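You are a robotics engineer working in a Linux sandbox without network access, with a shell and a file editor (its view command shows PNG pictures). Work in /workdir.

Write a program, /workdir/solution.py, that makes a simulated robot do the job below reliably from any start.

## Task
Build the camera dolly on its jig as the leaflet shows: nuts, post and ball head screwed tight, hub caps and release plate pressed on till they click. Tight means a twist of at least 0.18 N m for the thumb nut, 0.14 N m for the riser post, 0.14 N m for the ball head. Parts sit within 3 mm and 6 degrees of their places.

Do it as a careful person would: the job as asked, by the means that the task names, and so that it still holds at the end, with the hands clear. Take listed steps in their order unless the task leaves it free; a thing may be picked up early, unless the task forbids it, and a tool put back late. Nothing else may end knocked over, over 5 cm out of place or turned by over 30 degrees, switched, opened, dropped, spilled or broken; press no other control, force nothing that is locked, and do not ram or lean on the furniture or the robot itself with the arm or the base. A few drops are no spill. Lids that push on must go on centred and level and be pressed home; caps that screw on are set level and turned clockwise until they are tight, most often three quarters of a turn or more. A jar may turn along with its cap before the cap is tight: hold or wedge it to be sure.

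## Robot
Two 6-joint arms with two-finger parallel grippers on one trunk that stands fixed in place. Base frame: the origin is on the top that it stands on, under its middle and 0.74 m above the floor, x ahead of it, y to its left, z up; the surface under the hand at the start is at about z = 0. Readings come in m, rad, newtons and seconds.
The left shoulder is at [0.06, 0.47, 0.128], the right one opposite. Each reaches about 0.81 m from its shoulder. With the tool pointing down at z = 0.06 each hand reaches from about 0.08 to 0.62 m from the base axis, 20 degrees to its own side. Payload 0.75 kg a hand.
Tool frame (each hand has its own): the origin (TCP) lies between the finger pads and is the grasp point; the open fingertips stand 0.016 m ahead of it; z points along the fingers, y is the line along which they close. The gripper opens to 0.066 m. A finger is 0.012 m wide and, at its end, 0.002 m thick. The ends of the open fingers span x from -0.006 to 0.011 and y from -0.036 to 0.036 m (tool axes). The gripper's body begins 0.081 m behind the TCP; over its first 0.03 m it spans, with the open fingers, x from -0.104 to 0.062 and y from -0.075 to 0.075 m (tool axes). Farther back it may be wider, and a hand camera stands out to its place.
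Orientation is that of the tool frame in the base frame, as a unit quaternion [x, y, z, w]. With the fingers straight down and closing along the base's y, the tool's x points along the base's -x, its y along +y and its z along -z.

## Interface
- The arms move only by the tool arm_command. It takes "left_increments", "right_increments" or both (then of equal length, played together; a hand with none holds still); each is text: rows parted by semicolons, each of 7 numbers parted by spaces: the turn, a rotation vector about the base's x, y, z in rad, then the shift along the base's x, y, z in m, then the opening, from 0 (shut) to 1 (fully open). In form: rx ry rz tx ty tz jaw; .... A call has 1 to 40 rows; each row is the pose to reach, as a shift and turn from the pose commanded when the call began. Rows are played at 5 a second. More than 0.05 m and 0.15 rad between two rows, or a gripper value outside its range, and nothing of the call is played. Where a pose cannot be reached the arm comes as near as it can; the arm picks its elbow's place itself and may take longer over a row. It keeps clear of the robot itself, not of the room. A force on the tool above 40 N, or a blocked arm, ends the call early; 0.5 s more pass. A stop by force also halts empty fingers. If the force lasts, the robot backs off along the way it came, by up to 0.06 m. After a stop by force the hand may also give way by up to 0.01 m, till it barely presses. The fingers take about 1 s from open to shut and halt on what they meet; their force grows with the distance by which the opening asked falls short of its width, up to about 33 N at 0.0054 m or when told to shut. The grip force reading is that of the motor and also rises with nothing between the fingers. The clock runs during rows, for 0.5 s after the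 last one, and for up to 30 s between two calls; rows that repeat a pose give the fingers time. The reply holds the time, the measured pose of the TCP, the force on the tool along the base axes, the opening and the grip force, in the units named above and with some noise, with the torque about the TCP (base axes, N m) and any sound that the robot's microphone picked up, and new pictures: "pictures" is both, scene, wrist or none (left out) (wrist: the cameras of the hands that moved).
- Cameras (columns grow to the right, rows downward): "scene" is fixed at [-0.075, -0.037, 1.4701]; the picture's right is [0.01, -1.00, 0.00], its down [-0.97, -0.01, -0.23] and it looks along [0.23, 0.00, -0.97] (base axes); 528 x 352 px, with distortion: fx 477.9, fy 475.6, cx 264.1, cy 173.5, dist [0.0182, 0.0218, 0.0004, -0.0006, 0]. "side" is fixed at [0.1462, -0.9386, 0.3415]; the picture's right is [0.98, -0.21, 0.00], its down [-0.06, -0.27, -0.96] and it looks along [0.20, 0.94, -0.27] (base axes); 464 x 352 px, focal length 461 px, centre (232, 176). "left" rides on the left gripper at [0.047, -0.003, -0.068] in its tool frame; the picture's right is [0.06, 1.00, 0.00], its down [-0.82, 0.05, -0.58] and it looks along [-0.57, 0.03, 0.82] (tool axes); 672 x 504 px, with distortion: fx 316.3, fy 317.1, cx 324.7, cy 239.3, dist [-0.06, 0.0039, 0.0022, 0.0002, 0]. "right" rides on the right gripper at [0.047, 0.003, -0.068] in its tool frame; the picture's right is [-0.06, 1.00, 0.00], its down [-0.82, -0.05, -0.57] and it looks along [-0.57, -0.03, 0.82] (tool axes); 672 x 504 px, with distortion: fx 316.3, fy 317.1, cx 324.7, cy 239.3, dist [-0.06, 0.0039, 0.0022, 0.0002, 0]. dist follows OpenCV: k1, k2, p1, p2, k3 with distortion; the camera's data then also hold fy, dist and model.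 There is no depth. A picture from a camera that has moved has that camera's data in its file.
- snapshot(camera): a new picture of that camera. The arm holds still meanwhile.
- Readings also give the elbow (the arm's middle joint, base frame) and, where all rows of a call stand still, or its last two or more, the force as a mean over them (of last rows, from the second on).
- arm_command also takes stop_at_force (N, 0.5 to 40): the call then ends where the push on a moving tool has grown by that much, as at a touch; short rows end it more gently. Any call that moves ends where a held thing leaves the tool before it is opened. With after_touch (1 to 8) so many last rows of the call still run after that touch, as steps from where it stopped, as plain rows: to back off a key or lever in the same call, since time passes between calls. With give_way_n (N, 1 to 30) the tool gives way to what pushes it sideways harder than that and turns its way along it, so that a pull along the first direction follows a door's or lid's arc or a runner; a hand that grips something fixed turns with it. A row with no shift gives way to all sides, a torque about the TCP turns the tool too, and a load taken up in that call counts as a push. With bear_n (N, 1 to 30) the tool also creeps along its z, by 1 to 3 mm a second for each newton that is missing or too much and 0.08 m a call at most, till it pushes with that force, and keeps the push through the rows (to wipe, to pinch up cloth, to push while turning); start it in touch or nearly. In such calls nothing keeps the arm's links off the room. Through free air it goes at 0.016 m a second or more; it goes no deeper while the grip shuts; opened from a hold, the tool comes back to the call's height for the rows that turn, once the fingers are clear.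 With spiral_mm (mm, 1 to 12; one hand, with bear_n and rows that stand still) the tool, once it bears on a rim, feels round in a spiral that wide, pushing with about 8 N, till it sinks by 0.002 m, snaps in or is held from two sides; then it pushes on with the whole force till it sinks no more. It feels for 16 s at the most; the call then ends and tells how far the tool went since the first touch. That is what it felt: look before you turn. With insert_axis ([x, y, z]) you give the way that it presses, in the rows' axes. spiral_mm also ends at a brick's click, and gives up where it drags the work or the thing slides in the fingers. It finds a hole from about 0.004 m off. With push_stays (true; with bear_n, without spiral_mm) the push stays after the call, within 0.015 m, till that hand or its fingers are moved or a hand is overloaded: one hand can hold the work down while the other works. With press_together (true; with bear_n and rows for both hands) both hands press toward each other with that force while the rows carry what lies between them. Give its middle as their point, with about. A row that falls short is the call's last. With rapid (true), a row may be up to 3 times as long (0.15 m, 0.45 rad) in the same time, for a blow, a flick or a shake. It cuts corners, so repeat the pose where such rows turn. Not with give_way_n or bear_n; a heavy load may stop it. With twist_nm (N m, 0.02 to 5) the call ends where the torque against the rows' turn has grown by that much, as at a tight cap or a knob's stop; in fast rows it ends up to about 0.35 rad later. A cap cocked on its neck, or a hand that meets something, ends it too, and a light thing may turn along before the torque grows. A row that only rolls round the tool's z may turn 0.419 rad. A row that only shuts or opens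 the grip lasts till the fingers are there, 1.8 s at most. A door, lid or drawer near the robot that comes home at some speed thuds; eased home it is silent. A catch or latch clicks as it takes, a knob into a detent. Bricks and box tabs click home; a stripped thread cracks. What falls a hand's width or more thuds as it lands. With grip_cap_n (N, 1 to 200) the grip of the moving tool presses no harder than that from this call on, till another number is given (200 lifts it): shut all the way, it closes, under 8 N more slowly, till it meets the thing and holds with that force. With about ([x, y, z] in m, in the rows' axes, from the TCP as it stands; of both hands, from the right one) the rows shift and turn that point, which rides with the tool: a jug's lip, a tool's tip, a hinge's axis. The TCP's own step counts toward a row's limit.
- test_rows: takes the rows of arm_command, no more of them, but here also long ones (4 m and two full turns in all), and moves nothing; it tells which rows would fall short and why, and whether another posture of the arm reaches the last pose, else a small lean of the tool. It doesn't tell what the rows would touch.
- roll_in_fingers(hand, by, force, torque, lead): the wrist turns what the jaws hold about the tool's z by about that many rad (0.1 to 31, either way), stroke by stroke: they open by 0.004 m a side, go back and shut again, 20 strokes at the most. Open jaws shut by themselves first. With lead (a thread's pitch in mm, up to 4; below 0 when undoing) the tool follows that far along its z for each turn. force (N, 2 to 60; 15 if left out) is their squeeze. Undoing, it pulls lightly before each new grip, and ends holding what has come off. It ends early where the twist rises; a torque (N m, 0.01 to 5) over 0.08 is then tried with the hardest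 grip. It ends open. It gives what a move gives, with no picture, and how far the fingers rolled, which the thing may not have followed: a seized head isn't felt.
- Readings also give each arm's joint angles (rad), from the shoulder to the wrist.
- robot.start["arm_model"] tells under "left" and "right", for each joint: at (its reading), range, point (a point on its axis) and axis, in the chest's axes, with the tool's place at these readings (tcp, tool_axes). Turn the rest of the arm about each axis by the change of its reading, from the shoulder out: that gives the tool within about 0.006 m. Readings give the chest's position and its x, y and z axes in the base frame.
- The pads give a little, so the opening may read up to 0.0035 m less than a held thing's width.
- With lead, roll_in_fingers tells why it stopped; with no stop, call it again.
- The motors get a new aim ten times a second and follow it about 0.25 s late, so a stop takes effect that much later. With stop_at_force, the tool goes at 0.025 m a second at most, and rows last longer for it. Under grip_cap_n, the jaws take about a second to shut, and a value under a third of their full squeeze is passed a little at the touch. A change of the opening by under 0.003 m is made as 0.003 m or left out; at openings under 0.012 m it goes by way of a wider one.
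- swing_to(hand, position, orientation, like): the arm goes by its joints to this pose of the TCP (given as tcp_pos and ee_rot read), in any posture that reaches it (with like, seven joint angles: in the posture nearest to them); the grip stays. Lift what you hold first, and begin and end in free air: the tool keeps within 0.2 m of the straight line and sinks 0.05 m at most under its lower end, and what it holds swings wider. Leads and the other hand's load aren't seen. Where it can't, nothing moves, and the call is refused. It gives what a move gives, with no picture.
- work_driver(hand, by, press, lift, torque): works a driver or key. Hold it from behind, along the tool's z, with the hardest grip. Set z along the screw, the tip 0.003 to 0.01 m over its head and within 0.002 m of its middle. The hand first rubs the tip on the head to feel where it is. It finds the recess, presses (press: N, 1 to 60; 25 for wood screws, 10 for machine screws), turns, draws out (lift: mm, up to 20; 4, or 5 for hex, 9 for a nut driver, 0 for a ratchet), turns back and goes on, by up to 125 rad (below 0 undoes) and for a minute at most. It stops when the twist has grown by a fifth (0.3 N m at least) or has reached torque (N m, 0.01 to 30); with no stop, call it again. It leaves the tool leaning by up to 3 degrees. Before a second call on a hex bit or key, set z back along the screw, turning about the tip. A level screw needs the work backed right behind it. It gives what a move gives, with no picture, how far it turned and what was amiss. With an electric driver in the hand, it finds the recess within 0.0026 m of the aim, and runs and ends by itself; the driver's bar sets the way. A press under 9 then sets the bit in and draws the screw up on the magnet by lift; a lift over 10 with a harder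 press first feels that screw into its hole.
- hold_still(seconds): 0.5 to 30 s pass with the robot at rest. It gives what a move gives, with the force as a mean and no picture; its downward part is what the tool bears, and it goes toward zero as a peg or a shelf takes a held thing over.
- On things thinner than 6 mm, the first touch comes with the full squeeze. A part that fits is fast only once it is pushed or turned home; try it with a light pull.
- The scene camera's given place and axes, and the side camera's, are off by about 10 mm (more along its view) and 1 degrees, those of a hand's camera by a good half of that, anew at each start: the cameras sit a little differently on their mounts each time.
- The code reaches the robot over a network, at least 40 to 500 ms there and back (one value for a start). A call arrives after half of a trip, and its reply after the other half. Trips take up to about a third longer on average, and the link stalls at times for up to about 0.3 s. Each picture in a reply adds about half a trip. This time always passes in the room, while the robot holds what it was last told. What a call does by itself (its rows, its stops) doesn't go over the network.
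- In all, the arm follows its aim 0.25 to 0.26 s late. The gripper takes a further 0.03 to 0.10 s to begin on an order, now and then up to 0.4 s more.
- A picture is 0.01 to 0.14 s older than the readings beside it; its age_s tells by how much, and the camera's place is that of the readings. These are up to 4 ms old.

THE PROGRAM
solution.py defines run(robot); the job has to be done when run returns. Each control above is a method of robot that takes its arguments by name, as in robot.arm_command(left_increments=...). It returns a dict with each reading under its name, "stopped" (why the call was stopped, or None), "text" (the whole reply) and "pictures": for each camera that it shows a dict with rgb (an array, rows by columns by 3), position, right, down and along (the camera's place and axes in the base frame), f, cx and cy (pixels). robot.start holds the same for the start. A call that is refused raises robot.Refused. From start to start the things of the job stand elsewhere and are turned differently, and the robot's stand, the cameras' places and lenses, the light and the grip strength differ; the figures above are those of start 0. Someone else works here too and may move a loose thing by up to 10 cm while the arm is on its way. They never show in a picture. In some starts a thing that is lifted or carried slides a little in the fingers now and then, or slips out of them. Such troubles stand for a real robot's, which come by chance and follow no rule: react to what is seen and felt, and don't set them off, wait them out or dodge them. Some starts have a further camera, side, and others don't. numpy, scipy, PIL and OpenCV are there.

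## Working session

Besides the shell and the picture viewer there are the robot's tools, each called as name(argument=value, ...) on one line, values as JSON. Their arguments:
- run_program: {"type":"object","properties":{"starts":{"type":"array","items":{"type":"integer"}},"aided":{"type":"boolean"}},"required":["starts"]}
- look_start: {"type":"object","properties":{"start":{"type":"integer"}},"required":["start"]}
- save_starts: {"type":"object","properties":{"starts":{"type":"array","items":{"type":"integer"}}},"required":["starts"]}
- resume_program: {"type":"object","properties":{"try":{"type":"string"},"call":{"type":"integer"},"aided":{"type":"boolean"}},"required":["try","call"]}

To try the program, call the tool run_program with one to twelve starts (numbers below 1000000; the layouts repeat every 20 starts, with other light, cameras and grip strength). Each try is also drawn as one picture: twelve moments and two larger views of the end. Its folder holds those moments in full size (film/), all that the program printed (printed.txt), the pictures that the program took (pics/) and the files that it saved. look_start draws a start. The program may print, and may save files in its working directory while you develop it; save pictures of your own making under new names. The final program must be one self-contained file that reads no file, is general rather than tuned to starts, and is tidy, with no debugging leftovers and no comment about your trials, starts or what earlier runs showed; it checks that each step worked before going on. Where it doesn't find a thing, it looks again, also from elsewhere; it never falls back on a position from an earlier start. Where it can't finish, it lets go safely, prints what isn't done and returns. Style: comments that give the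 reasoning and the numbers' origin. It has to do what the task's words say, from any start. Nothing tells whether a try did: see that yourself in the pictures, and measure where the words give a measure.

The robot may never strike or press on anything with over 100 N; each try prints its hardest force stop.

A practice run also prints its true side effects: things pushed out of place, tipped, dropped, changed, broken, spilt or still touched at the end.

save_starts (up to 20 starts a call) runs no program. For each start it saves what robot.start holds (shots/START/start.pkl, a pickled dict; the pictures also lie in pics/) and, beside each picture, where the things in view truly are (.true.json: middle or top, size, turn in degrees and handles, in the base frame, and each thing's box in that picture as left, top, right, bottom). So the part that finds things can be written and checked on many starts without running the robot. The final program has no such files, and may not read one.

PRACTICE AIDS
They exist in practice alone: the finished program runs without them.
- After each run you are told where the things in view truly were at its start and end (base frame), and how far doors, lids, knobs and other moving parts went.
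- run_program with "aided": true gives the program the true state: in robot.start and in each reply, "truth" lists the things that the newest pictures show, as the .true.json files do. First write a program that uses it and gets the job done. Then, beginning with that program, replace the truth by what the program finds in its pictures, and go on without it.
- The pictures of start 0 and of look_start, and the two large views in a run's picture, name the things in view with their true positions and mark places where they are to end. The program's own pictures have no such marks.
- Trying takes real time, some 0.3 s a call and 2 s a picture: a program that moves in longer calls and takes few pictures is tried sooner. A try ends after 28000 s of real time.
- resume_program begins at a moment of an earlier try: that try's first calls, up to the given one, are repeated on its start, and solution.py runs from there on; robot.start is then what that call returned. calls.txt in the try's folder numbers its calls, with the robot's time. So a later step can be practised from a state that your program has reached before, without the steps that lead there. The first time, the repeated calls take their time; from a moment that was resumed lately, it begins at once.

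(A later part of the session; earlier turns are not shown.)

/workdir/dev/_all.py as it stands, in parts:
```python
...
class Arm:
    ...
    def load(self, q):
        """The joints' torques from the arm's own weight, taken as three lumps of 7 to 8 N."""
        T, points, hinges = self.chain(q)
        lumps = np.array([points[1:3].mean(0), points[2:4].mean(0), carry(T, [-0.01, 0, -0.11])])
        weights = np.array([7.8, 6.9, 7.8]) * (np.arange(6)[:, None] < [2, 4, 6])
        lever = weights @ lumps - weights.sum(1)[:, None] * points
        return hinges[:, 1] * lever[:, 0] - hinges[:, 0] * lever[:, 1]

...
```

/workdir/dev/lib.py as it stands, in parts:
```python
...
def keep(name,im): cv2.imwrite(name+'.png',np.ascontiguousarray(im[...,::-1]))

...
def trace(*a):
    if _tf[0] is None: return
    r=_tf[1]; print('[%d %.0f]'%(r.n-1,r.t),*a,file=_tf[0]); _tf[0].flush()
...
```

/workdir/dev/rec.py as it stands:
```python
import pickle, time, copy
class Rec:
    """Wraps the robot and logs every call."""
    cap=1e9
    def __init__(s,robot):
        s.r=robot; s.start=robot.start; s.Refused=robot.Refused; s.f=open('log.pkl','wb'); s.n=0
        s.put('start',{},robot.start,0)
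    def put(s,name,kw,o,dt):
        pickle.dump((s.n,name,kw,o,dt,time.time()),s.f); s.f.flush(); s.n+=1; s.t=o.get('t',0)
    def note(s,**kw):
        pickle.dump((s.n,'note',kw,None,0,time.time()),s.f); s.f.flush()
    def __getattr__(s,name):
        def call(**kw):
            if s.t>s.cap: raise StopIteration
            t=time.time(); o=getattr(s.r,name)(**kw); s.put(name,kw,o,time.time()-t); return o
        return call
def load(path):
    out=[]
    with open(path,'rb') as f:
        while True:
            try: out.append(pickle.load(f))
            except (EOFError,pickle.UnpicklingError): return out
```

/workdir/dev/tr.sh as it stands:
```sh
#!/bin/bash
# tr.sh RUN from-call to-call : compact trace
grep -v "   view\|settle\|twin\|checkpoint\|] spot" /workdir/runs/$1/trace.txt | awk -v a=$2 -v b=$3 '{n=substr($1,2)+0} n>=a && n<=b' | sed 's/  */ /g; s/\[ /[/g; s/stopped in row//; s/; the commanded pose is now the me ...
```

run_program(starts=[0,1,2,3,5,7,10,11,14,15,17,18], aided=true)

```text
start 0: the program ran to its end; ended at 831 s after 347 calls; force stops 0; side effects: none; picture: runs/020_start0/film.png
truly, at the start (base frame, m): dolly axle middle [0.35, 0.089, 0.019], turned 161.0 degrees; skate wheel middle [0.32, 0.175, 0.037], turned 0.0 degrees; skate wheel middle [0.32, -0.125, 0.037], turned 0.0 degrees; dolly axle middle [0.433, -0.2, 0.019], turned -132.0 degrees; skate wheel middle [0.32, 0.245, 0.037], turned 0.0 degrees; skate wheel middle [0.32, -0.195, 0.037], turned 0.0 degrees; thumb nut middle [0.188, 0.256, 0.018], turned 120.0 degrees; hub cap middle [0.235, 0.175, 0.019], turned 19.0 degrees; hub cap middle [0.235, -0.125, 0.019], turned 19.0 degrees; thumb nut middle [0.291, -0.383, 0.012], turned 86.0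 degrees; hub cap middle [0.235, 0.245, 0.019], turned 19.0 degrees; hub cap middle [0.235, -0.195, 0.019], turned 19.0 degrees; riser post middle [0.439, 0.389, 0.024], turned 122.0 degrees; ball head middle [0.494, -0.363, 0.023], turned -126.0 degrees; release plate middle [0.148, -0.149, 0.007], turned 2.0 degrees; dolly deck middle [0.315, 0.025, 0.051], turned -90.0 degrees
truly, at the end (base frame, m): dolly axle middle [0.248, 0.025, 0.05], turned 90.0 degrees; skate wheel middle [0.384, 0.073, 0.049], turned 0.0 degrees; skate wheel middle [0.384, -0.02, 0.05], turned -180.0 degrees; dolly axle middle [0.384, 0.026, 0.05], turned -90.0 degrees; skate wheel middle [0.248, 0.071, 0.05], turned 0.0 degrees; skate wheel middle [0.248, -0.021, 0.05], turned 180.0 degrees; thumb nut middle [0.384, 0.026, 0.065], turned -99.0 degrees; hub cap middle [0.384, 0.093, 0.05], turned 6.0 degrees; hub cap middle [0.247, -0.042, 0.05], turned 1.0 degrees; thumb nut middle [0.248, 0.025, 0.065], turned -160.0 degrees; hub cap middle [0.248, 0.091, 0.05], turned 2.0 degrees; hub cap middle [0.384, -0.04, 0.05], turned 3.0 degrees; riser post middle [0.437, 0.388, 0.024], turned -148.0 degrees; ball head middle [0.494, -0.363, 0.023], turned -126.0 degrees; release plate middle [0.148, -0.149, 0.007], turned 2.0 degrees; red plug middle [0.311, 0.495, 0.007], turned -2.0 degrees
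riser post: the riser post is not where it was
riser post: the riser post is not where it was
riser post: the riser post is not where it was
riser post: the riser post is not where it was
riser post: the riser post is not where it was
riser post: the riser post is not where it was
riser post: the riser post is not where it was
riser post: the riser post is not where it was
END Trouble('the riser post could not be put on')
mounted 12 t 831 calls 348 cpu 92

start 1: the program ran to its end; ended at 1906 s after 728 calls; force stops 0; side effects: dl post is still touched; picture: runs/020_start1/film.png
truly, at the start (base frame, m): dolly axle middle [0.452, 0.173, 0.019], turned -108.0 degrees; skate wheel middle [0.32, 0.175, 0.037], turned 0.0 degrees; skate wheel middle [0.32, -0.125, 0.037], turned 0.0 degrees; dolly axle middle [0.474, -0.298, 0.015], turned 113.0 degrees; skate wheel middle [0.32, 0.245, 0.037], turned 0.0 degrees; skate wheel middle [0.32, -0.195, 0.037], turned 0.0 degrees; thumb nut middle [0.185, 0.282, 0.018], turned -119.0 degrees; hub cap middle [0.235, 0.175, 0.019], turned 19.0 degrees; hub cap middle [0.235, -0.125, 0.019], turned 19.0 degrees; thumb nut middle [0.306, -0.325, 0.018], turned -122.0 degrees; hub cap middle [0.235, 0.245, 0.019], turned 19.0 degrees; hub cap middle [0.235, -0.195, 0.019], turned 19.0 degrees; riser post middle [0.274, 0.304, 0.024], turned -79.0 degrees; ball head middle [0.372, -0.371, 0.029], turned 167.0 degrees; release plate middle [0.143, -0.078, 0.007], turned -139.0 degrees; dolly deck middle [0.315, 0.025, 0.051], turned -90.0 degrees
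truly, at the end (base frame, m): dolly axle middle [0.387, 0.013, 0.05], turned -90.0 degrees; skate wheel middle [0.387, 0.059, 0.049], turned 0.0 degrees; skate wheel middle [0.387, -0.033, 0.05], turned 180.0 degrees; dolly axle middle [0.251, 0.014, 0.05], turned -91.0 degrees; skate wheel middle [0.251, 0.06, 0.05], turned -1.0 degrees; skate wheel middle [0.25, -0.032, 0.05], turned -1.0 degrees; thumb nut middle [0.387, 0.013, 0.065], turned 23.0 degrees; hub cap middle [0.387, 0.08, 0.05], turned 2.0 degrees; hub cap middle [0.387, -0.053, 0.05], turned 171.0 degrees; thumb nut middle [0.251, 0.014, 0.065], turned 53.0 degrees; hub cap middle [0.25, -0.052, 0.05], turned -1.0 degrees; hub cap middle [0.252, 0.081, 0.05], turned 179.0 degrees; riser post middle [0.277, 0.35, 0.079], turned 73.0 degrees; ball head middle [0.377, -0.394, 0.026], turned 154.0 degrees; release plate middle [0.143, -0.078, 0.007], turned -139.0 degrees; red plug middle [0.269, 0.495, 0.007], turned -2.0 degrees
wheel: the wheel does not go on
wheel: the wheel does not go on
hub cap: the hub cap does not go on
hub cap: the hub cap does not go on
hub cap: the hub cap does not go on
hub cap: the hub cap does not go on
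hub cap: the hub cap does not go on
hub cap: the hub cap is not where it was
hub cap: the hub cap does not go on
hub cap: the hub cap is not where it was
riser post: the riser post does not go on
riser post: the riser post does not go on
riser post: the riser post does not go on
riser post: the riser post does not go on
riser post: the riser post does not go on
riser post: the riser post is not where it was
riser post: the riser post does not go on
mounted 12 t 1906 calls 729 cpu 237

start 2: the program ran to its end; ended at 782 s after 308 calls; force stops 0; side effects: dl deck was pushed out of place; picture: runs/020_start2/film.png
truly, at the start (base frame, m): dolly axle middle [0.47, 0.094, 0.019], turned 27.0 degrees; skate wheel middle [0.37, 0.125, 0.037], turned 0.0 degrees; skate wheel middle [0.37, -0.175, 0.037], turned 0.0 degrees; dolly axle middle [0.465, -0.215, 0.019], turned -90.0 degrees; skate wheel middle [0.37, 0.195, 0.037], turned 0.0 degrees; skate wheel middle [0.37, -0.245, 0.037], turned 0.0 degrees; thumb nut middle [0.393, 0.39, 0.014], turned 5.0 degrees; hub cap middle [0.285, 0.125, 0.019], turned 19.0 degrees; hub cap middle [0.285, -0.175, 0.019], turned 19.0 degrees; thumb nut middle [0.388, -0.438, 0.014], turned 4.0 degrees; hub cap middle [0.285, 0.195, 0.019], turned 19.0 degrees; hub cap middle [0.285, -0.245, 0.019], turned 19.0 degrees; riser post middle [0.463, 0.34, 0.024], turned 59.0 degrees; ball head middle [0.524, -0.245, 0.025], turned -84.0 degrees; release plate middle [0.25, -0.107, 0.018], turned -137.0 degrees; dolly deck middle [0.365, -0.025, 0.051], turned -90.0 degrees
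truly, at the end (base frame, m): dolly axle middle [0.265, 0.184, 0.032], turned -131.0 degrees; skate wheel middle [0.409, 0.142, 0.037], turned 137.0 degrees; skate wheel middle [0.355, -0.176, 0.037], turned 3.0 degrees; dolly axle middle [0.369, 0.096, 0.036], turned 49.0 degrees; skate wheel middle [0.414, 0.025, 0.037], turned -179.0 degrees; skate wheel middle [0.359, -0.246, 0.037], turned -177.0 degrees; thumb nut middle [0.265, 0.185, 0.047], turned -64.0 degrees; hub cap middle [0.23, 0.183, 0.019], turned 137.0 degrees; hub cap middle [0.27, -0.18, 0.019], turned 21.0 degrees; thumb nut middle [0.368, 0.096, 0.051], turned -99.0 degrees; hub cap middle [0.247, 0.204, 0.02], turned 66.0 degrees; hub cap middle [0.273, -0.25, 0.019], turned 21.0 degrees; riser post middle [0.413, 0.347, 0.024], turned 159.0 degrees; ball head middle [0.514, -0.241, 0.026], turned -85.0 degrees; release plate middle [0.232, -0.114, 0.018], turned -135.0 degrees; work board middle [0.343, -0.026, 0.021], turned -87.0 degrees
wheel: the wheel is not home
wheel: the wheel is not home
wheel: the wheel does not go on
wheel: the left arm was stopped: stopped in row 17 (left hand): the held thing left the tool; the commanded pose is now the measured one
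wheel: the wheel is not where it was
wheel: no wheel is to be seen
wheel: the wheel is not home
wheel: the wheel is not home
END Trouble('the wheel could not be put on')
mounted 4 t 782 calls 309 cpu 119

start 3: the program ran to its end; ended at 1049 s after 427 calls; force stops 0; side effects: none; picture: runs/020_start3/film.png
truly, at the start (base frame, m): dolly axle middle [0.464, 0.234, 0.018], turned -155.0 degrees; skate wheel middle [0.32, 0.125, 0.037], turned 0.0 degrees; skate wheel middle [0.32, -0.175, 0.037], turned 0.0 degrees; dolly axle middle [0.375, -0.416, 0.019], turned -81.0 degrees; skate wheel middle [0.32, 0.195, 0.037], turned 0.0 degrees; skate wheel middle [0.32, -0.245, 0.037], turned 0.0 degrees; thumb nut middle [0.274, 0.255, 0.018], turned 99.0 degrees; hub cap middle [0.235, 0.125, 0.019], turned 19.0 degrees; hub cap middle [0.235, -0.175, 0.019], turned 19.0 degrees; thumb nut middle [0.43, -0.433, 0.012], turned 2.0 degrees; hub cap middle [0.235, 0.195, 0.019], turned 19.0 degrees; hub cap middle [0.235, -0.245, 0.019], turned 19.0 degrees; riser post middle [0.249, 0.325, 0.024], turned -156.0 degrees; ball head middle [0.504, -0.285, 0.02], turned -108.0 degrees; release plate middle [0.241, -0.298, 0.018], turned 100.0 degrees; dolly deck middle [0.315, -0.025, 0.051], turned -90.0 degrees
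truly, at the end (base frame, m): dolly axle middle [0.247, -0.023, 0.05], turned 89.0 degrees; skate wheel middle [0.383, 0.021, 0.049], turned -1.0 degrees; skate wheel middle [0.382, -0.071, 0.05], turned 179.0 degrees; dolly axle middle [0.383, -0.025, 0.05], turned 89.0 degrees; skate wheel middle [0.248, 0.023, 0.05], turned 179.0 degrees; skate wheel middle [0.246, -0.069, 0.05], turned -1.0 degrees; thumb nut middle [0.383, -0.026, 0.065], turned -148.0 degrees; hub cap middle [0.384, 0.041, 0.05], turned 2.0 degrees; hub cap middle [0.382, -0.092, 0.05], turned 176.0 degrees; thumb nut middle [0.247, -0.024, 0.065], turned 95.0 degrees; hub cap middle [0.248, 0.043, 0.05], turned 5.0 degrees; hub cap middle [0.246, -0.09, 0.05], turned 19.0 degrees; riser post middle [0.315, -0.025, 0.067], turned -69.0 degrees; ball head middle [0.315, -0.025, 0.11], turned 21.0 degrees; release plate middle [0.315, -0.025, 0.142], turned -159.0 degrees; red plug middle [0.311, 0.445, 0.007], turned -2.0 degrees
riser post: the right arm was stopped: stopped in row 4 (right hand): the held thing left the tool; the commanded pose is now the measured one
ball head: the right arm was stopped: stopped in row 14 (right hand): the held thing left the tool; the commanded pose is now the measured one
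mounted 15 t 1049 calls 428 cpu 104

start 5: the program ran to its end; ended at 997 s after 431 calls; force stops 0; side effects: none; picture: runs/020_start5/film.png
truly, at the start (base frame, m): dolly axle middle [0.441, 0.087, 0.019], turned 86.0 degrees; skate wheel middle [0.32, 0.075, 0.037], turned 0.0 degrees; skate wheel middle [0.32, -0.225, 0.037], turned 0.0 degrees; dolly axle middle [0.391, -0.336, 0.019], turned 109.0 degrees; skate wheel middle [0.32, 0.145, 0.037], turned 0.0 degrees; skate wheel middle [0.32, -0.295, 0.037], turned 0.0 degrees; thumb nut middle [0.154, 0.073, 0.007], turned -153.0 degrees; hub cap middle [0.235, 0.075, 0.019], turned 19.0 degrees; hub cap middle [0.235, -0.225, 0.019], turned 19.0 degrees; thumb nut middle [0.472, -0.472, 0.009], turned 123.0 degrees; hub cap middle [0.235, 0.145, 0.019], turned 19.0 degrees; hub cap middle [0.235, -0.295, 0.019], turned 19.0 degrees; riser post middle [0.325, 0.213, 0.024], turned -39.0 degrees; ball head middle [0.483, -0.332, 0.02], turned 17.0 degrees; release plate middle [0.181, -0.151, 0.018], turned 93.0 degrees; dolly deck middle [0.315, -0.075, 0.051], turned -90.0 degrees
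truly, at the end (base frame, m): dolly axle middle [0.247, -0.075, 0.05], turned 90.0 degrees; skate wheel middle [0.247, -0.029, 0.05], turned 180.0 degrees; skate wheel middle [0.382, -0.122, 0.05], turned 179.0 degrees; dolly axle middle [0.383, -0.076, 0.05], turned 89.0 degrees; skate wheel middle [0.384, -0.03, 0.05], turned 179.0 degrees; skate wheel middle [0.247, -0.121, 0.05], turned 0.0 degrees; thumb nut middle [0.383, -0.076, 0.065], turned -9.0 degrees; hub cap middle [0.248, -0.009, 0.05], turned 1.0 degrees; hub cap middle [0.246, -0.142, 0.05], turned 169.0 degrees; thumb nut middle [0.247, -0.075, 0.065], turned -30.0 degrees; hub cap middle [0.384, -0.01, 0.05], turned 157.0 degrees; hub cap middle [0.382, -0.143, 0.05], turned 20.0 degrees; riser post middle [0.315, -0.076, 0.067], turned -69.0 degrees; ball head middle [0.315, -0.076, 0.11], turned -68.0 degrees; release plate middle [0.315, -0.076, 0.142], turned 112.0 degrees; white plug middle [0.319, -0.555, 0.006], turned -179.0 degrees
riser post: the riser post is not where it was
riser post: the riser post is not where it was
mounted 15 t 997 calls 432 cpu 107

start 7: the program ran to its end; ended at 1069 s after 445 calls; force stops 0; side effects: none; picture: runs/020_start7/film.png
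truly, at the start (base frame, m): dolly axle middle [0.445, 0.175, 0.019], turned 124.0 degrees; skate wheel middle [0.32, 0.225, 0.037], turned 0.0 degrees; skate wheel middle [0.32, -0.075, 0.037], turned 0.0 degrees; dolly axle middle [0.415, -0.115, 0.019], turned -90.0 degrees; skate wheel middle [0.32, 0.295, 0.037], turned 0.0 degrees; skate wheel middle [0.32, -0.145, 0.037], turned 0.0 degrees; thumb nut middle [0.231, 0.335, 0.018], turned -102.0 degrees; hub cap middle [0.235, 0.225, 0.019], turned 19.0 degrees; hub cap middle [0.235, -0.075, 0.019], turned 19.0 degrees; thumb nut middle [0.289, -0.302, 0.018], turned -117.0 degrees; hub cap middle [0.235, 0.295, 0.019], turned 19.0 degrees; hub cap middle [0.235, -0.145, 0.019], turned 19.0 degrees; riser post middle [0.369, 0.439, 0.024], turned 135.0 degrees; ball head middle [0.47, -0.267, 0.028], turned 18.0 degrees; release plate middle [0.15, -0.164, 0.013], turned -58.0 degrees; dolly deck middle [0.315, 0.075, 0.051], turned -90.0 degrees
truly, at the end (base frame, m): dolly axle middle [0.384, 0.075, 0.05], turned 90.0 degrees; skate wheel middle [0.384, 0.121, 0.049], turned 0.0 degrees; skate wheel middle [0.248, 0.03, 0.05], turned 0.0 degrees; dolly axle middle [0.248, 0.076, 0.05], turned -90.0 degrees; skate wheel middle [0.248, 0.122, 0.05], turned 0.0 degrees; skate wheel middle [0.384, 0.029, 0.05], turned 180.0 degrees; thumb nut middle [0.384, 0.075, 0.065], turned 19.0 degrees; hub cap middle [0.248, 0.142, 0.05], turned 3.0 degrees; hub cap middle [0.248, 0.009, 0.05], turned 178.0 degrees; thumb nut middle [0.248, 0.075, 0.065], turned 40.0 degrees; hub cap middle [0.384, 0.142, 0.05], turned 179.0 degrees; hub cap middle [0.384, 0.009, 0.05], turned 21.0 degrees; riser post middle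 [0.316, 0.075, 0.067], turned 166.0 degrees; ball head middle [0.316, 0.075, 0.11], turned -96.0 degrees; release plate middle [0.316, 0.075, 0.142], turned 84.0 degrees; white plug middle [0.319, -0.405, 0.006], turned -179.0 degrees
axle: the axle is not where it was
mounted 15 t 1069 calls 446 cpu 106

start 10: the program ran to its end; ended at 829 s after 351 calls; force stops 0; side effects: none; picture: runs/020_start10/film.png
truly, at the start (base frame, m): dolly axle middle [0.307, 0.104, 0.019], turned 160.0 degrees; skate wheel middle [0.32, 0.175, 0.037], turned 0.0 degrees; skate wheel middle [0.32, -0.125, 0.037], turned 0.0 degrees; dolly axle middle [0.423, -0.26, 0.019], turned 179.0 degrees; skate wheel middle [0.32, 0.245, 0.037], turned 0.0 degrees; skate wheel middle [0.32, -0.195, 0.037], turned 0.0 degrees; thumb nut middle [0.436, 0.417, 0.018], turned -142.0 degrees; hub cap middle [0.235, 0.175, 0.019], turned 19.0 degrees; hub cap middle [0.235, -0.125, 0.019], turned 19.0 degrees; thumb nut middle [0.342, -0.408, 0.007], turned -5.0 degrees; hub cap middle [0.235, 0.245, 0.019], turned 19.0 degrees; hub cap middle [0.235, -0.195, 0.019], turned 19.0 degrees; riser post middle [0.31, 0.415, 0.024], turned -132.0 degrees; ball head middle [0.446, -0.35, 0.031], turned 39.0 degrees; release plate middle [0.166, -0.271, 0.017], turned 124.0 degrees; dolly deck middle [0.315, 0.025, 0.051], turned -90.0 degrees
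truly, at the end (base frame, m): dolly axle middle [0.383, 0.024, 0.05], turned 90.0 degrees; skate wheel middle [0.383, 0.07, 0.049], turned 0.0 degrees; skate wheel middle [0.384, -0.022, 0.05], turned -180.0 degrees; dolly axle middle [0.248, 0.026, 0.05], turned -91.0 degrees; skate wheel middle [0.248, 0.072, 0.05], turned 179.0 degrees; skate wheel middle [0.247, -0.02, 0.05], turned -1.0 degrees; thumb nut middle [0.383, 0.025, 0.065], turned -64.0 degrees; hub cap middle [0.383, 0.091, 0.05], turned 180.0 degrees; hub cap middle [0.247, -0.04, 0.05], turned 0.0 degrees; thumb nut middle [0.247, 0.026, 0.065], turned -53.0 degrees; hub cap middle [0.248, 0.093, 0.05], turned 5.0 degrees; hub cap middle [0.384, -0.042, 0.05], turned 5.0 degrees; riser post middle [0.308, 0.413, 0.024], turned -134.0 degrees; ball head middle [0.446, -0.35, 0.031], turned 37.0 degrees; release plate middle [0.163, -0.271, 0.016], turned 124.0 degrees; red plug middle [0.269, 0.495, 0.007], turned -2.0 degrees
riser post: the left arm was stopped: no reach
riser post: the left arm was stopped: no reach
riser post: the left arm was stopped: no reach
riser post: the left arm was stopped: no reach
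riser post: the left arm was stopped: no reach
riser post: the left arm was stopped: no reach
riser post: the left arm was stopped: no reach
riser post: the left arm was stopped: no reach
END Trouble('the riser post could not be put on')
mounted 12 t 829 calls 352 cpu 114

start 11: the program ran to its end; ended at 976 s after 375 calls; force stops 0; side effects: dl wheel01 is still touched; picture: runs/020_start11/film.png
truly, at the start (base frame, m): dolly axle middle [0.41, 0.191, 0.019], turned 66.0 degrees; skate wheel middle [0.32, 0.225, 0.037], turned 0.0 degrees; skate wheel middle [0.32, -0.075, 0.037], turned 0.0 degrees; dolly axle middle [0.497, -0.273, 0.011], turned 126.0 degrees; skate wheel middle [0.32, 0.295, 0.037], turned 0.0 degrees; skate wheel middle [0.32, -0.145, 0.037], turned 0.0 degrees; thumb nut middle [0.162, 0.285, 0.012], turned -137.0 degrees; hub cap middle [0.235, 0.225, 0.019], turned 19.0 degrees; hub cap middle [0.235, -0.075, 0.019], turned 19.0 degrees; thumb nut middle [0.346, -0.241, 0.018], turned -70.0 degrees; hub cap middle [0.235, 0.295, 0.019], turned 19.0 degrees; hub cap middle [0.235, -0.145, 0.019], turned 19.0 degrees; riser post middle [0.499, 0.381, 0.013], turned -6.0 degrees; ball head middle [0.402, -0.144, 0.031], turned 8.0 degrees; release plate middle [0.166, -0.285, 0.017], turned 61.0 degrees; dolly deck middle [0.315, 0.075, 0.051], turned -90.0 degrees
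truly, at the end (base frame, m): dolly axle middle [0.383, 0.075, 0.05], turned 89.0 degrees; skate wheel middle [0.384, 0.121, 0.049], turned -1.0 degrees; skate wheel middle [0.426, -0.273, 0.082], turned -160.0 degrees; dolly axle middle [0.247, 0.077, 0.05], turned -91.0 degrees; skate wheel middle [0.248, 0.123, 0.05], turned -1.0 degrees; skate wheel middle [0.383, 0.029, 0.05], turned 179.0 degrees; thumb nut middle [0.383, 0.074, 0.065], turned -71.0 degrees; hub cap middle [0.235, 0.226, 0.019], turned 19.0 degrees; hub cap middle [0.235, -0.074, 0.019], turned 19.0 degrees; thumb nut middle [0.247, 0.077, 0.065], turned 81.0 degrees; hub cap middle [0.235, 0.296, 0.019], turned 19.0 degrees; hub cap middle [0.235, -0.144, 0.019], turned 19.0 degrees; riser post middle [0.499, 0.381, 0.013], turned -6.0 degrees; ball head middle [0.402, -0.143, 0.031], turned 8.0 degrees; release plate middle [0.164, -0.284, 0.016], turned 63.0 degrees; yellow plug middle [0.441, -0.403, 0.006], turned -178.0 degrees
axle: the left arm was stopped: stopped in row 1 (left hand): the held thing left the tool; the commanded pose is now the measured one
thumb nut: the left arm was stopped: no reach
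thumb nut: the thumb nut cannot be gripped on its stud
wheel: the wheel does not go on
wheel: the right arm was stopped: stopped in row 3 (right hand): the held thing left the tool; the commanded pose is now the measured one
wheel: the right arm was stopped: stopped in row 8 (right hand): the held thing left the tool; the commanded pose is now the measured one
wheel: the left arm was stopped: stopped in row 1 (left hand): the held thing left the tool; the commanded pose is now the measured one
wheel: the wheel does not go on
wheel: the wheel is not where it was
wheel: the wheel in the fingers cannot be made out
wheel: something lies where a part was to be set down
wheel: something lies where a part was to be set down
wheel: something lies where a part was to be set down
wheel: something lies where a part was to be set down
wheel: something lies where a part was to be set down
wheel: something lies where a part was to be set down
wheel: something lies where a part was to be set down
END Trouble('the wheel could not be put on')
mounted 7 t 976 calls 376 cpu 115

start 14: the program ran to its end; ended at 1089 s after 431 calls; force stops 1, the hardest at 40 N; side effects: none; picture: runs/020_start14/film.png
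truly, at the start (base frame, m): dolly axle middle [0.477, -0.048, 0.011], turned 97.0 degrees; skate wheel middle [0.32, 0.175, 0.037], turned 0.0 degrees; skate wheel middle [0.32, -0.125, 0.037], turned 0.0 degrees; dolly axle middle [0.51, -0.248, 0.011], turned -9.0 degrees; skate wheel middle [0.32, 0.245, 0.037], turned 0.0 degrees; skate wheel middle [0.32, -0.195, 0.037], turned 0.0 degrees; thumb nut middle [0.308, 0.39, 0.018], turned 159.0 degrees; hub cap middle [0.235, 0.175, 0.019], turned 19.0 degrees; hub cap middle [0.235, -0.125, 0.019], turned 19.0 degrees; thumb nut middle [0.41, -0.386, 0.009], turned -102.0 degrees; hub cap middle [0.235, 0.245, 0.019], turned 19.0 degrees; hub cap middle [0.235, -0.195, 0.019], turned 19.0 degrees; riser post middle [0.184, 0.162, 0.024], turned 52.0 degrees; ball head middle [0.489, -0.343, 0.02], turned -8.0 degrees; release plate middle [0.255, -0.267, 0.018], turned -143.0 degrees; dolly deck middle [0.315, 0.025, 0.051], turned -90.0 degrees
truly, at the end (base frame, m): dolly axle middle [0.247, 0.025, 0.05], turned 90.0 degrees; skate wheel middle [0.383, 0.071, 0.049], turned 0.0 degrees; skate wheel middle [0.246, -0.021, 0.05], turned 0.0 degrees; dolly axle middle [0.383, 0.025, 0.05], turned 90.0 degrees; skate wheel middle [0.247, 0.071, 0.05], turned 0.0 degrees; skate wheel middle [0.383, -0.022, 0.05], turned -180.0 degrees; thumb nut middle [0.383, 0.025, 0.065], turned -107.0 degrees; hub cap middle [0.383, 0.092, 0.05], turned 178.0 degrees; hub cap middle [0.383, -0.041, 0.05], turned 2.0 degrees; thumb nut middle [0.247, 0.024, 0.065], turned -168.0 degrees; hub cap middle [0.247, 0.091, 0.05], turned 178.0 degrees; hub cap middle [0.246, -0.042, 0.05], turned 1.0 degrees; riser post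 middle [0.315, 0.024, 0.067], turned 161.0 degrees; ball head middle [0.315, 0.024, 0.11], turned -69.0 degrees; release plate middle [0.315, 0.024, 0.142], turned -69.0 degrees; red plug middle [0.311, 0.495, 0.007], turned -2.0 degrees
mounted 15 t 1088 calls 432 cpu 122

start 15: the program ran to its end; ended at 1141 s after 491 calls; force stops 1, the hardest at 40 N; side effects: none; picture: runs/020_start15/film.png
truly, at the start (base frame, m): dolly axle middle [0.371, 0.086, 0.019], turned 1.0 degrees; skate wheel middle [0.32, 0.175, 0.037], turned 0.0 degrees; skate wheel middle [0.32, -0.125, 0.037], turned 0.0 degrees; dolly axle middle [0.404, -0.226, 0.019], turned 104.0 degrees; skate wheel middle [0.32, 0.245, 0.037], turned 0.0 degrees; skate wheel middle [0.32, -0.195, 0.037], turned 0.0 degrees; thumb nut middle [0.173, 0.244, 0.018], turned -21.0 degrees; hub cap middle [0.235, 0.175, 0.019], turned 19.0 degrees; hub cap middle [0.235, -0.125, 0.019], turned 19.0 degrees; thumb nut middle [0.422, -0.389, 0.007], turned -32.0 degrees; hub cap middle [0.235, 0.245, 0.019], turned 19.0 degrees; hub cap middle [0.235, -0.195, 0.019], turned 19.0 degrees; riser post middle [0.21, 0.356, 0.024], turned 105.0 degrees; ball head middle [0.493, -0.227, 0.02], turned 81.0 degrees; release plate middle [0.212, -0.311, 0.018], turned -49.0 degrees; dolly deck middle [0.315, 0.025, 0.051], turned -90.0 degrees
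truly, at the end (base frame, m): dolly axle middle [0.247, 0.026, 0.05], turned -90.0 degrees; skate wheel middle [0.384, 0.073, 0.049], turned 0.0 degrees; skate wheel middle [0.384, -0.02, 0.05], turned -180.0 degrees; dolly axle middle [0.384, 0.026, 0.05], turned 90.0 degrees; skate wheel middle [0.248, 0.072, 0.05], turned 0.0 degrees; skate wheel middle [0.247, -0.021, 0.05], turned 0.0 degrees; thumb nut middle [0.384, 0.026, 0.065], turned 121.0 degrees; hub cap middle [0.248, 0.092, 0.05], turned 0.0 degrees; hub cap middle [0.247, -0.041, 0.05], turned 0.0 degrees; thumb nut middle [0.248, 0.026, 0.065], turned 80.0 degrees; hub cap middle [0.384, 0.093, 0.05], turned 3.0 degrees; hub cap middle [0.384, -0.04, 0.05], turned 2.0 degrees; riser post middle [0.316, 0.026, 0.067], turned -149.0 degrees; ball head middle [0.316, 0.026, 0.11], turned -100.0 degrees; release plate middle [0.316, 0.026, 0.142], turned 80.0 degrees; red plug middle [0.311, 0.495, 0.007], turned -2.0 degrees
release plate: the release plate does not go on
mounted 15 t 1141 calls 492 cpu 134

start 17: the program ran to its end; ended at 1378 s after 499 calls; force stops 1, the hardest at 52 N; side effects: wr yellow lead b was pushed out of place; wr white lead b was pushed out of place; wr white lead a was pushed out of place; wr yellow lead a was pushed out of place; picture: runs/020_start17/film.png
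truly, at the start (base frame, m): dolly axle middle [0.433, 0.152, 0.019], turned -153.0 degrees; skate wheel middle [0.32, 0.075, 0.037], turned 0.0 degrees; skate wheel middle [0.32, -0.225, 0.037], turned 0.0 degrees; dolly axle middle [0.486, -0.443, 0.008], turned -79.0 degrees; skate wheel middle [0.32, 0.145, 0.037], turned 0.0 degrees; skate wheel middle [0.32, -0.295, 0.037], turned 0.0 degrees; thumb nut middle [0.469, 0.219, 0.012], turned 172.0 degrees; hub cap middle [0.235, 0.075, 0.019], turned 19.0 degrees; hub cap middle [0.235, -0.225, 0.019], turned 19.0 degrees; thumb nut middle [0.334, -0.333, 0.018], turned -177.0 degrees; hub cap middle [0.235, 0.145, 0.019], turned 19.0 degrees; hub cap middle [0.235, -0.295, 0.019], turned 19.0 degrees; riser post middle [0.385, 0.272, 0.024], turned 28.0 degrees; ball head middle [0.363, -0.411, 0.031], turned 25.0 degrees; release plate middle [0.167, -0.263, 0.017], turned 158.0 degrees; dolly deck middle [0.315, -0.075, 0.051], turned -90.0 degrees
truly, at the end (base frame, m): dolly axle middle [0.225, -0.214, 0.05], turned 95.0 degrees; skate wheel middle [0.214, -0.123, 0.037], turned -27.0 degrees; skate wheel middle [0.365, -0.248, 0.049], turned -175.0 degrees; dolly axle middle [0.361, -0.202, 0.05], turned 95.0 degrees; skate wheel middle [0.357, -0.156, 0.05], turned -175.0 degrees; skate wheel middle [0.23, -0.271, 0.05], turned 5.0 degrees; thumb nut middle [0.225, -0.214, 0.065], turned -103.0 degrees; hub cap middle [0.217, -0.095, 0.019], turned -4.0 degrees; hub cap middle [0.367, -0.268, 0.05], turned 9.0 degrees; thumb nut middle [0.361, -0.201, 0.065], turned -64.0 degrees; hub cap middle [0.355, -0.136, 0.05], turned 8.0 degrees; hub cap middle [0.234, -0.105, 0.021], turned -163.0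 degrees; riser post middle [0.342, 0.138, 0.024], turned -48.0 degrees; ball head middle [0.368, -0.538, 0.031], turned 30.0 degrees; release plate middle [0.143, -0.372, 0.007], turned 94.0 degrees; dolly deck middle [0.293, -0.208, 0.051], turned -85.0 degrees
wheel: the wheel does not go on
wheel: the wheel does not go on
wheel: the wheel does not go on
hub cap: the hub cap did not click
hub cap: there is no way to take the hub cap to its place
hub cap: there is no way to take the hub cap to its place
hub cap: the hub cap does not go on
hub cap: something lies where a part was to be set down
hub cap: something lies where a part was to be set down
hub cap: the hub cap did not click
hub cap: there is no way to take the hub cap to its place
hub cap: there is no way to take the hub cap to its place
hub cap: there is no way to take the hub cap to its place
END Trouble('the hub cap could not be put on')
mounted 11 t 1378 calls 500 cpu 286

start 18: the program ran to its end; ended at 1036 s after 474 calls; force stops 0; side effects: none; picture: runs/020_start18/film.png
truly, at the start (base frame, m): dolly axle middle [0.506, 0.193, 0.019], turned -64.0 degrees; skate wheel middle [0.37, 0.125, 0.037], turned 0.0 degrees; skate wheel middle [0.37, -0.175, 0.037], turned 0.0 degrees; dolly axle middle [0.479, -0.228, 0.019], turned 38.0 degrees; skate wheel middle [0.37, 0.195, 0.037], turned 0.0 degrees; skate wheel middle [0.37, -0.245, 0.037], turned 0.0 degrees; thumb nut middle [0.4, 0.305, 0.018], turned 77.0 degrees; hub cap middle [0.285, 0.125, 0.019], turned 19.0 degrees; hub cap middle [0.285, -0.175, 0.019], turned 19.0 degrees; thumb nut middle [0.353, -0.382, 0.018], turned 103.0 degrees; hub cap middle [0.285, 0.195, 0.019], turned 19.0 degrees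; hub cap middle [0.285, -0.245, 0.019], turned 19.0 degrees; riser post middle [0.297, 0.272, 0.024], turned 97.0 degrees; ball head middle [0.482, -0.312, 0.031], turned -175.0 degrees; release plate middle [0.303, -0.292, 0.018], turned 69.0 degrees; dolly deck middle [0.365, -0.025, 0.051], turned -90.0 degrees
truly, at the end (base frame, m): dolly axle middle [0.296, -0.024, 0.05], turned -91.0 degrees; skate wheel middle [0.433, 0.02, 0.049], turned -1.0 degrees; skate wheel middle [0.432, -0.072, 0.05], turned 179.0 degrees; dolly axle middle [0.432, -0.026, 0.05], turned 89.0 degrees; skate wheel middle [0.297, 0.022, 0.05], turned -1.0 degrees; skate wheel middle [0.296, -0.07, 0.05], turned -1.0 degrees; thumb nut middle [0.297, -0.024, 0.065], turned 173.0 degrees; hub cap middle [0.297, 0.042, 0.05], turned 2.0 degrees; hub cap middle [0.431, -0.092, 0.05], turned 179.0 degrees; thumb nut middle [0.433, -0.026, 0.065], turned -175.0 degrees; hub cap middle [0.433, 0.041, 0.05], turned 0.0 degrees; hub cap middle [0.296, -0.091, 0.05], turned 173.0 degrees; riser post middle [0.365, -0.025, 0.067], turned 78.0 degrees; ball head middle [0.365, -0.025, 0.11], turned 22.0 degrees; release plate middle [0.365, -0.025, 0.142], turned 21.0 degrees; white plug middle [0.369, -0.505, 0.006], turned -179.0 degrees
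riser post: the riser post is not where it was
mounted 15 t 1036 calls 475 cpu 86
```

```bash
cd /workdir/dev; grep -n "checkpoint c12\|TROUBLE" ../runs/020_start0/trace.txt | head -4 | cut -c1-120; n=$(grep "checkpoint c12" ../runs/020_start0/trace.txt | awk '{print $NF}'); ./tr.sh 020_start0 $n $((n+12)) | head -30; echo; n=$(grep "checkpoint c12" ../runs/020_start10/trace.txt | awk '{print $NF}'); ./tr.sh 020_start10 $n $((n+12)) | head -20; cat os.sh; ls ../runs/020_start0/o*.jpg | tail -1
```

```text
494:[324 721] == checkpoint c12 call 324
499:[326 730] TROUBLE the riser post is not where it was
510:[329 744] TROUBLE the riser post is not where it was
521:[332 758] TROUBLE the riser post is not where it was
[324 721] plan riser post 1 8.7 left pick 2.2 slack 5.0 tilt 45 [124.13 364.33 23.43] [0.0 105.0 11.0]
[326 730] track riser post 0.0 0.0 [-3.28 -0.54 -0.18 6.59 19.37 7.61] tilt 90.8
[326 730] TROUBLE the riser post is not where it was
[328 738] deck 0.0 0 [-0.48 0.47 0.0 -0.0 -0.0 10.41]
[328 738] plan riser post 1 8.8 left pick 2.2 slack 5.0 tilt 45 [122.02 363.12 23.36] [0.0 105.0 11.0]
[329 744] track riser post 0.0 0.0 [-0.69 0.41 0.05 6.36 10.71 -2.17] tilt 90.7
[329 744] TROUBLE the riser post is not where it was
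[331 752] deck 0.0 0 [-0.48 0.47 0.0 -0.0 -0.0 10.41]
[331 752] plan riser post 1 8.8 left pick 2.2 slack 5.0 tilt 45 [122.27 363.27 23.35] [0.0 105.0 11.0]
[332 758] track riser post 0.0 0.0 [-1.07 0.18 0.02 4.95 9.17 7.27] tilt 90.6
[332 758] TROUBLE the riser post is not where it was
[334 766] deck 0.0 0 [-0.48 0.47 0.0 -0.0 -0.0 10.41]
[334 766] plan riser post 1 8.8 left pick 2.2 slack 5.0 tilt 45 [122.2 363.16 23.35] [0.0 105.0 11.0]
[335 772] track riser post 0.0 0.0 [-1.05 0.27 0.08 -4.37 29.58 3.75] tilt 90.7
[335 772] TROUBLE the riser post is not where it was

[334 800] plan riser post 1 9.1 left pick 2.5 slack 5.0 tilt 45 [-4.49 390.43 23.41] [0.0 105.0 11.0]
[336 809] stop no reach
[337 810] TROUBLE the left arm was stopped: no reach
[337 810] plan riser post 1 9.1 left pick 2.5 slack 5.0 tilt 45 [-4.49 390.43 23.41] [0.0 105.0 11.0]
[338 812] stop no reach
[339 812] TROUBLE the left arm was stopped: no reach
[339 812] plan riser post 1 9.1 left pick 2.5 slack 5.0 tilt 45 [-4.49 390.43 23.41] [0.0 105.0 11.0]
[340 814] stop no reach
[341 815] TROUBLE the left arm was stopped: no reach
[341 815] plan riser post 1 9.1 left pick 2.5 slack 5.0 tilt 45 [-4.49 390.43 23.41] [0.0 105.0 11.0]
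[342 817] stop no reach
[343 818] TROUBLE the left arm was stopped: no reach
[343 818] plan riser post 1 9.1 left pick 2.5 slack 5.0 tilt 45 [-4.49 390.43 23.41] [0.0 105.0 11.0]
[344 820] stop no reach
[345 821] TROUBLE the left arm was stopped: no reach
[345 821] plan riser post 1 9.1 left pick 2.5 slack 5.0 tilt 45 [-4.49 390.43 23.41] [0.0 105.0 11.0]
[346 823] stop no reach
#!/bin/bash
# sheet of the overlays of a run
cd /workdir/dev && python - "$@" <<'PY'
import sys,glob,cv2
from cam import save,sheet
fs=sorted(glob.glob('/workdir/runs/%s*/o*.*g'%sys.argv[1])); a=int(sys.argv[2]) if len(sys.argv)>2 else 0; b=int(sys.argv[3]) if len(sys.argv)>3 else 99
print(len(fs)); save('a',sheet([cv2.imread(f)[...,::-1] for f in fs[a:b]],min(5,len(fs[a:b]))))
PY
../runs/020_start0/o106.jpg
```

```bash
cd /workdir/dev; python3 - <<'E'
from lib import *
log=load('../runs/020_start10/log.pkl')
for n,name,kw,o,dt,tm in log:
    if n in (336,338) and o is not None:
        print(n,name,o['text'][:900]); print(kw.get('left_increments','').count(';')+1)
print(np.array(log[0][3]['arm_model']['left']['range']))
log=load('../runs/020_start0/log.pkl')
ims=[o['pictures']['left']['rgb'] for n,name,kw,o,dt,tm in log if n in (326,) and o is not None]
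for run,k in (('020_start5',None),('020_start18',None)):
    tr=[l for l in open('../runs/%s/trace.txt'%run) if 'TROUBLE the riser' in l][0]; k=int(tr[1:].split()[0]); print(tr)
    ims+=[list(o['pictures'].values())[0]['rgb'] for n,name,kw,o,dt,tm in load('../runs/%s/log.pkl'%run) if n==k and o is not None]
keep('/workdir/v/a',np.hstack([cv2.resize(i,None,fx=.7,fy=.7) for i in ims]))
E
```

```text
336 arm_command t: 808.6
left_tcp_pos: [0.2833, 0.4409, 0.0887]
left_ee_rot: [0.859, -0.337, 0.352, 0.157]
left_contact_force: [0.5, 1.0, 4.3]
left_moment: [-0.04, 0.05, -0.13]
left_gripper_width: 0.0351
left_finger_force: 0.1
left_joint angles: [-0.529, -0.487, 0.0, 2.751, 1.016, 0.946, 1.208]
left_elbow: [-0.016, 0.4259, 0.421]
left hand out of reach, approached as far as the arm can: row 25 (row 25: the arm would meet the robot's body; short by 0.014 m and 0.0 rad)
right_tcp_pos: [0.3132, -0.3081, 0.1716]
right_ee_rot: [0.697, 0.717, -0.012, 0.001]
right_contact_force: [4.3, 3.1, 0.0]
right_moment: [0.09, -0.06, -0.04]
right_gripper_width: 0.0221
right_finger_force: 0.1
right_joint angles: [0.574, -0.157, 0.0, 1.939, -0.007, 1.382, 2.115]
right_elbow: [0.0701, -0.4638, 0.4338]
left joints allow a turn about the tool's z of: [4.189, 0.0]
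chest position: [-0.0002, 0.0001, 0.128]
chest axes: [[1.0, 0.0,
28
338 arm_command t: 811.5
left_tcp_pos: [0.2846, 0.4411, 0.0884]
left_ee_rot: [0.858, -0.337, 0.355, 0.157]
left_contact_force: [-1.6, 0.9, 2.9]
left_moment: [-0.06, 0.06, -0.09]
left_gripper_width: 0.0351
left_finger_force: 0.0
left_joint angles: [-0.529, -0.478, 0.0, 2.751, 1.028, 0.942, 1.19]
left_elbow: [-0.0131, 0.427, 0.4221]
left hand out of reach, approached as far as the arm can: row 1 (row 1: the arm would meet the robot's body; short by 0.013 m and 0.017 rad)
right_tcp_pos: [0.313, -0.3084, 0.1717]
right_ee_rot: [0.697, 0.717, -0.012, 0.001]
right_contact_force: [3.9, 2.7, -0.1]
right_moment: [0.09, -0.03, -0.01]
right_gripper_width: 0.0221
right_finger_force: 0.0
right_joint angles: [0.572, -0.159, 0.0, 1.939, -0.007, 1.382, 2.115]
right_elbow: [0.0701, -0.4638, 0.4338]
left joints allow a turn about the tool's z of: [4.189, 0.0]
chest position: [-0.0002, 0.0001, 0.128]
chest axes: [[1.0, 0.0
4
[[-3.05  3.05]
 [-1.82  1.22]
 [ 0.00  0.00]
 [ 0.03  3.11]
 [-3.05  3.05]
 [-1.83  2.20]
 [-3.05  3.05]]
[311 711] TROUBLE the riser post is not where it was

[359 769] TROUBLE the riser post is not where it was
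```

View /workdir/v/a.png

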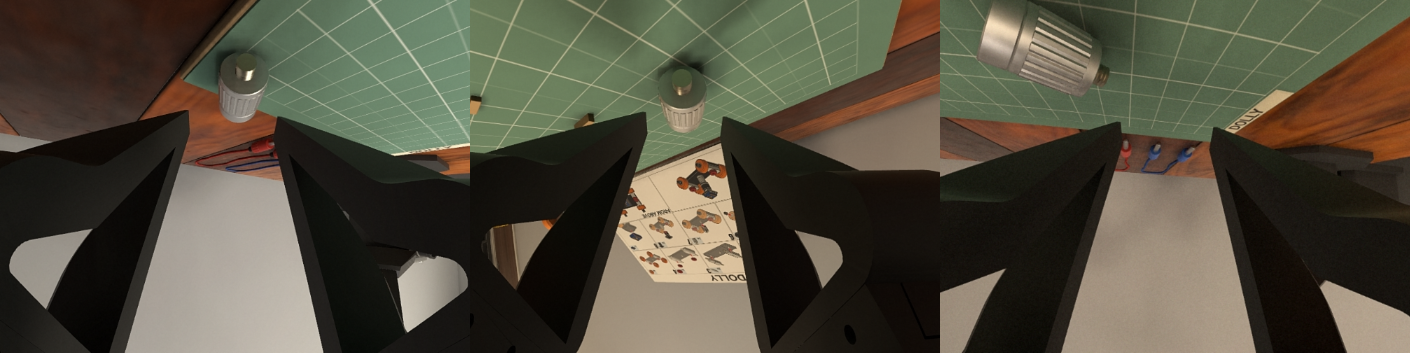

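```bash
cd /workdir/dev; cat ../src/b_view.py | head -75; cat rp.py
```

```text
# ---------------------------------------------------------------------------------------------
# Pictures, and the cutting mat as a ruler
# ---------------------------------------------------------------------------------------------
# All work is done in the mat's frame: origin on the bench under the mat's middle, x away from
# the robot, y to its left.

MAT_Z = 11 * MM
MAT_HALF = np.array([143, 399]) * MM
# The printed lines, measured with the hand cameras. Those across the mat's length lie up to
# 0.4 mm off an even pitch, in a pattern that repeats after five lines.
PITCH = np.array([19.73, 19.91]) * MM
LINES = [(np.arange(14) - 6.5) * PITCH[0],
         np.arange(-19, 20) * PITCH[1] + np.resize([.15, -.36, 0, .31, -.16], 39) * MM]
BOLDNESS = np.array([6, 1.3, 7.4, 2.9, 8.2])
MAT_RGB = np.array([100, 122, 90.])     # every camera's colours are scaled to show the mat so


def greenish(rgb):
    r, g, b = np.moveaxis(rgb.astype(np.float32) + 2, -1, 0)
    return (g > 1.08 * r) & (g > 1.15 * b) & (g > 30)


def colour_gain(rgb):
    """Gains that undo a camera's cast, from a picture whose greenest seventh is mat."""
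    px = cv2.GaussianBlur(rgb, (0, 0), 2).reshape(-1, 3).astype(float) + 1
    px = px[px[:, 1] > 60]
    green = np.minimum(px[:, 1] / np.sqrt(px[:, 0] * px[:, 2]), 1.15 * px[:, 1] / px[:, 0])
    return MAT_RGB / np.median(px[green > np.percentile(green, 85)], 0)


class View:
    """A picture with its lens and, in T, the camera's pose (x right, y down, z along)."""

    def __init__(self, picture, gain):
        self.rgb = np.clip(picture['rgb'] * gain, 0, 255).astype(np.uint8)
        self.smooth = cv2.GaussianBlur(self.rgb, (0, 0), 0.7)
        self.f = picture['f']
        self.K = np.array([[self.f, 0, picture['cx']],
                           [0, picture.get('fy', self.f), picture['cy']], [0, 0, 1]])
        self.dist = np.array(picture.get('dist', np.zeros(5)), float)
        self.T = np.eye(4)

    def project(self, points):
        """Pixels of points; those behind the lens or far beside it land outside the picture."""
        P = (points - self.T[:3, 3]) @ self.T[:3, :3]
        depth = np.maximum(P[..., 2], np.maximum(np.hypot(P[..., 0], P[..., 1]) / 2, 1e-6))
        x, y = P[..., 0] / depth, P[..., 1] / depth
        r2 = x * x + y * y
        k1, k2, p1, p2, k3 = self.dist
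        g = 1 + r2 * (k1 + r2 * (k2 + r2 * k3))
        xy = np.stack([x * g + 2 * p1 * x * y + p2 * (r2 + 2 * x * x),
                       y * g + p1 * (r2 + 2 * y * y) + 2 * p2 * x * y], -1)
        return xy * self.K.diagonal()[:2] + self.K[:2, 2]

    def rays(self, pixels):
        """Directions of pixels in the camera's axes."""
        xy = cv2.undistortPointsIter(np.asarray(pixels, float).reshape(-1, 1, 2), self.K,
                                     self.dist, None, None, (3, 15, 1e-7)).reshape(-1, 2)
        return np.c_[xy, np.ones(len(xy))]

    def on_level(self, pixels, z):
        """Where the pixels' rays meet the level z (rays that don't sink end far away)."""
        d = self.rays(pixels) @ self.T[:3, :3].T
        return self.T[:3, 3] + d * ((z - self.T[2, 3]) / np.minimum(d[:, 2], -1e-3))[:, None]

    def grid_points(self):
        """Rays of points on thin bright lines over green, the normals of the planes that these
        lines span with the lens, and the lines' boldness."""
        ground = cv2.morphologyEx(self.smooth, cv2.MORPH_OPEN, np.ones((7, 7), np.uint8))
        ok = cv2.erode(greenish(ground).astype(np.uint8), np.ones((7, 7), np.uint8),
                       borderValue=0) > 0
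        g = np.log(cv2.GaussianBlur(self.rgb.astype(np.float32).mean(2), (0, 0), 1.2) + 8)
        gx, gy = cv2.Sobel(g, -1, 1, 0) / 8, cv2.Sobel(g, -1, 0, 1) / 8
"""replays a run's log through the program; play(run, cls, only)"""
from lib import *
import lib,sys
class Done(BaseException): pass
class Player:
    class Refused(Exception): pass
    def __init__(s,run,upto=1e9):
        s.log=[l for l in load('/workdir/runs/%s/log.pkl'%run) if l[1]!='note']; s.start=s.o=s.log[0][3]; s.n=1; s.t=0; s.upto=upto
        d=[t for t in s.start.get('truth',[]) if 'deck' in t['name']]; s.O=np.array(d[0]['centre'])*[1,1,0] if d else None
    def note(s,**k): pass
    def __getattr__(s,name):
        if name.startswith('__'): raise AttributeError
        def call(**kw):
            if s.n>=len(s.log) or s.n>s.upto: raise Done
            l=s.log[s.n]; assert l[1]==name and set(l[2])==set(kw),(s.n,l[1],name,list(kw),list(l[2]))
            s.n+=1; s.o=l[3]; s.t=s.o['t']; return s.o
        return call
    def truth(s,kind,p):
        ts=[t for t in s.o.get('truth',[]) if kind.name.split()[-1] in t['name']]
        if not ts: return None
        t=min(ts,key=lambda t:norm(t['centre']-s.O-p)); return np.array(t['centre'])-s.O,t
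def play(run,cls=Dev,only=None,ck=None,upto=1e9):
    os.makedirs('/tmp/rp',exist_ok=True); os.chdir('/tmp/rp')
    r=Player(run,upto)
    try:
        if ck: s=restore('/workdir/runs/%s/%s.ck'%(run,ck),r); s.__class__=cls
        else: s=cls(r); s.survey()
        s.r=r; s.only=only; s.count=0; s.build()
    except (Done,Trouble): pass
    return s
lib.checkpoint=lambda *a:None
```

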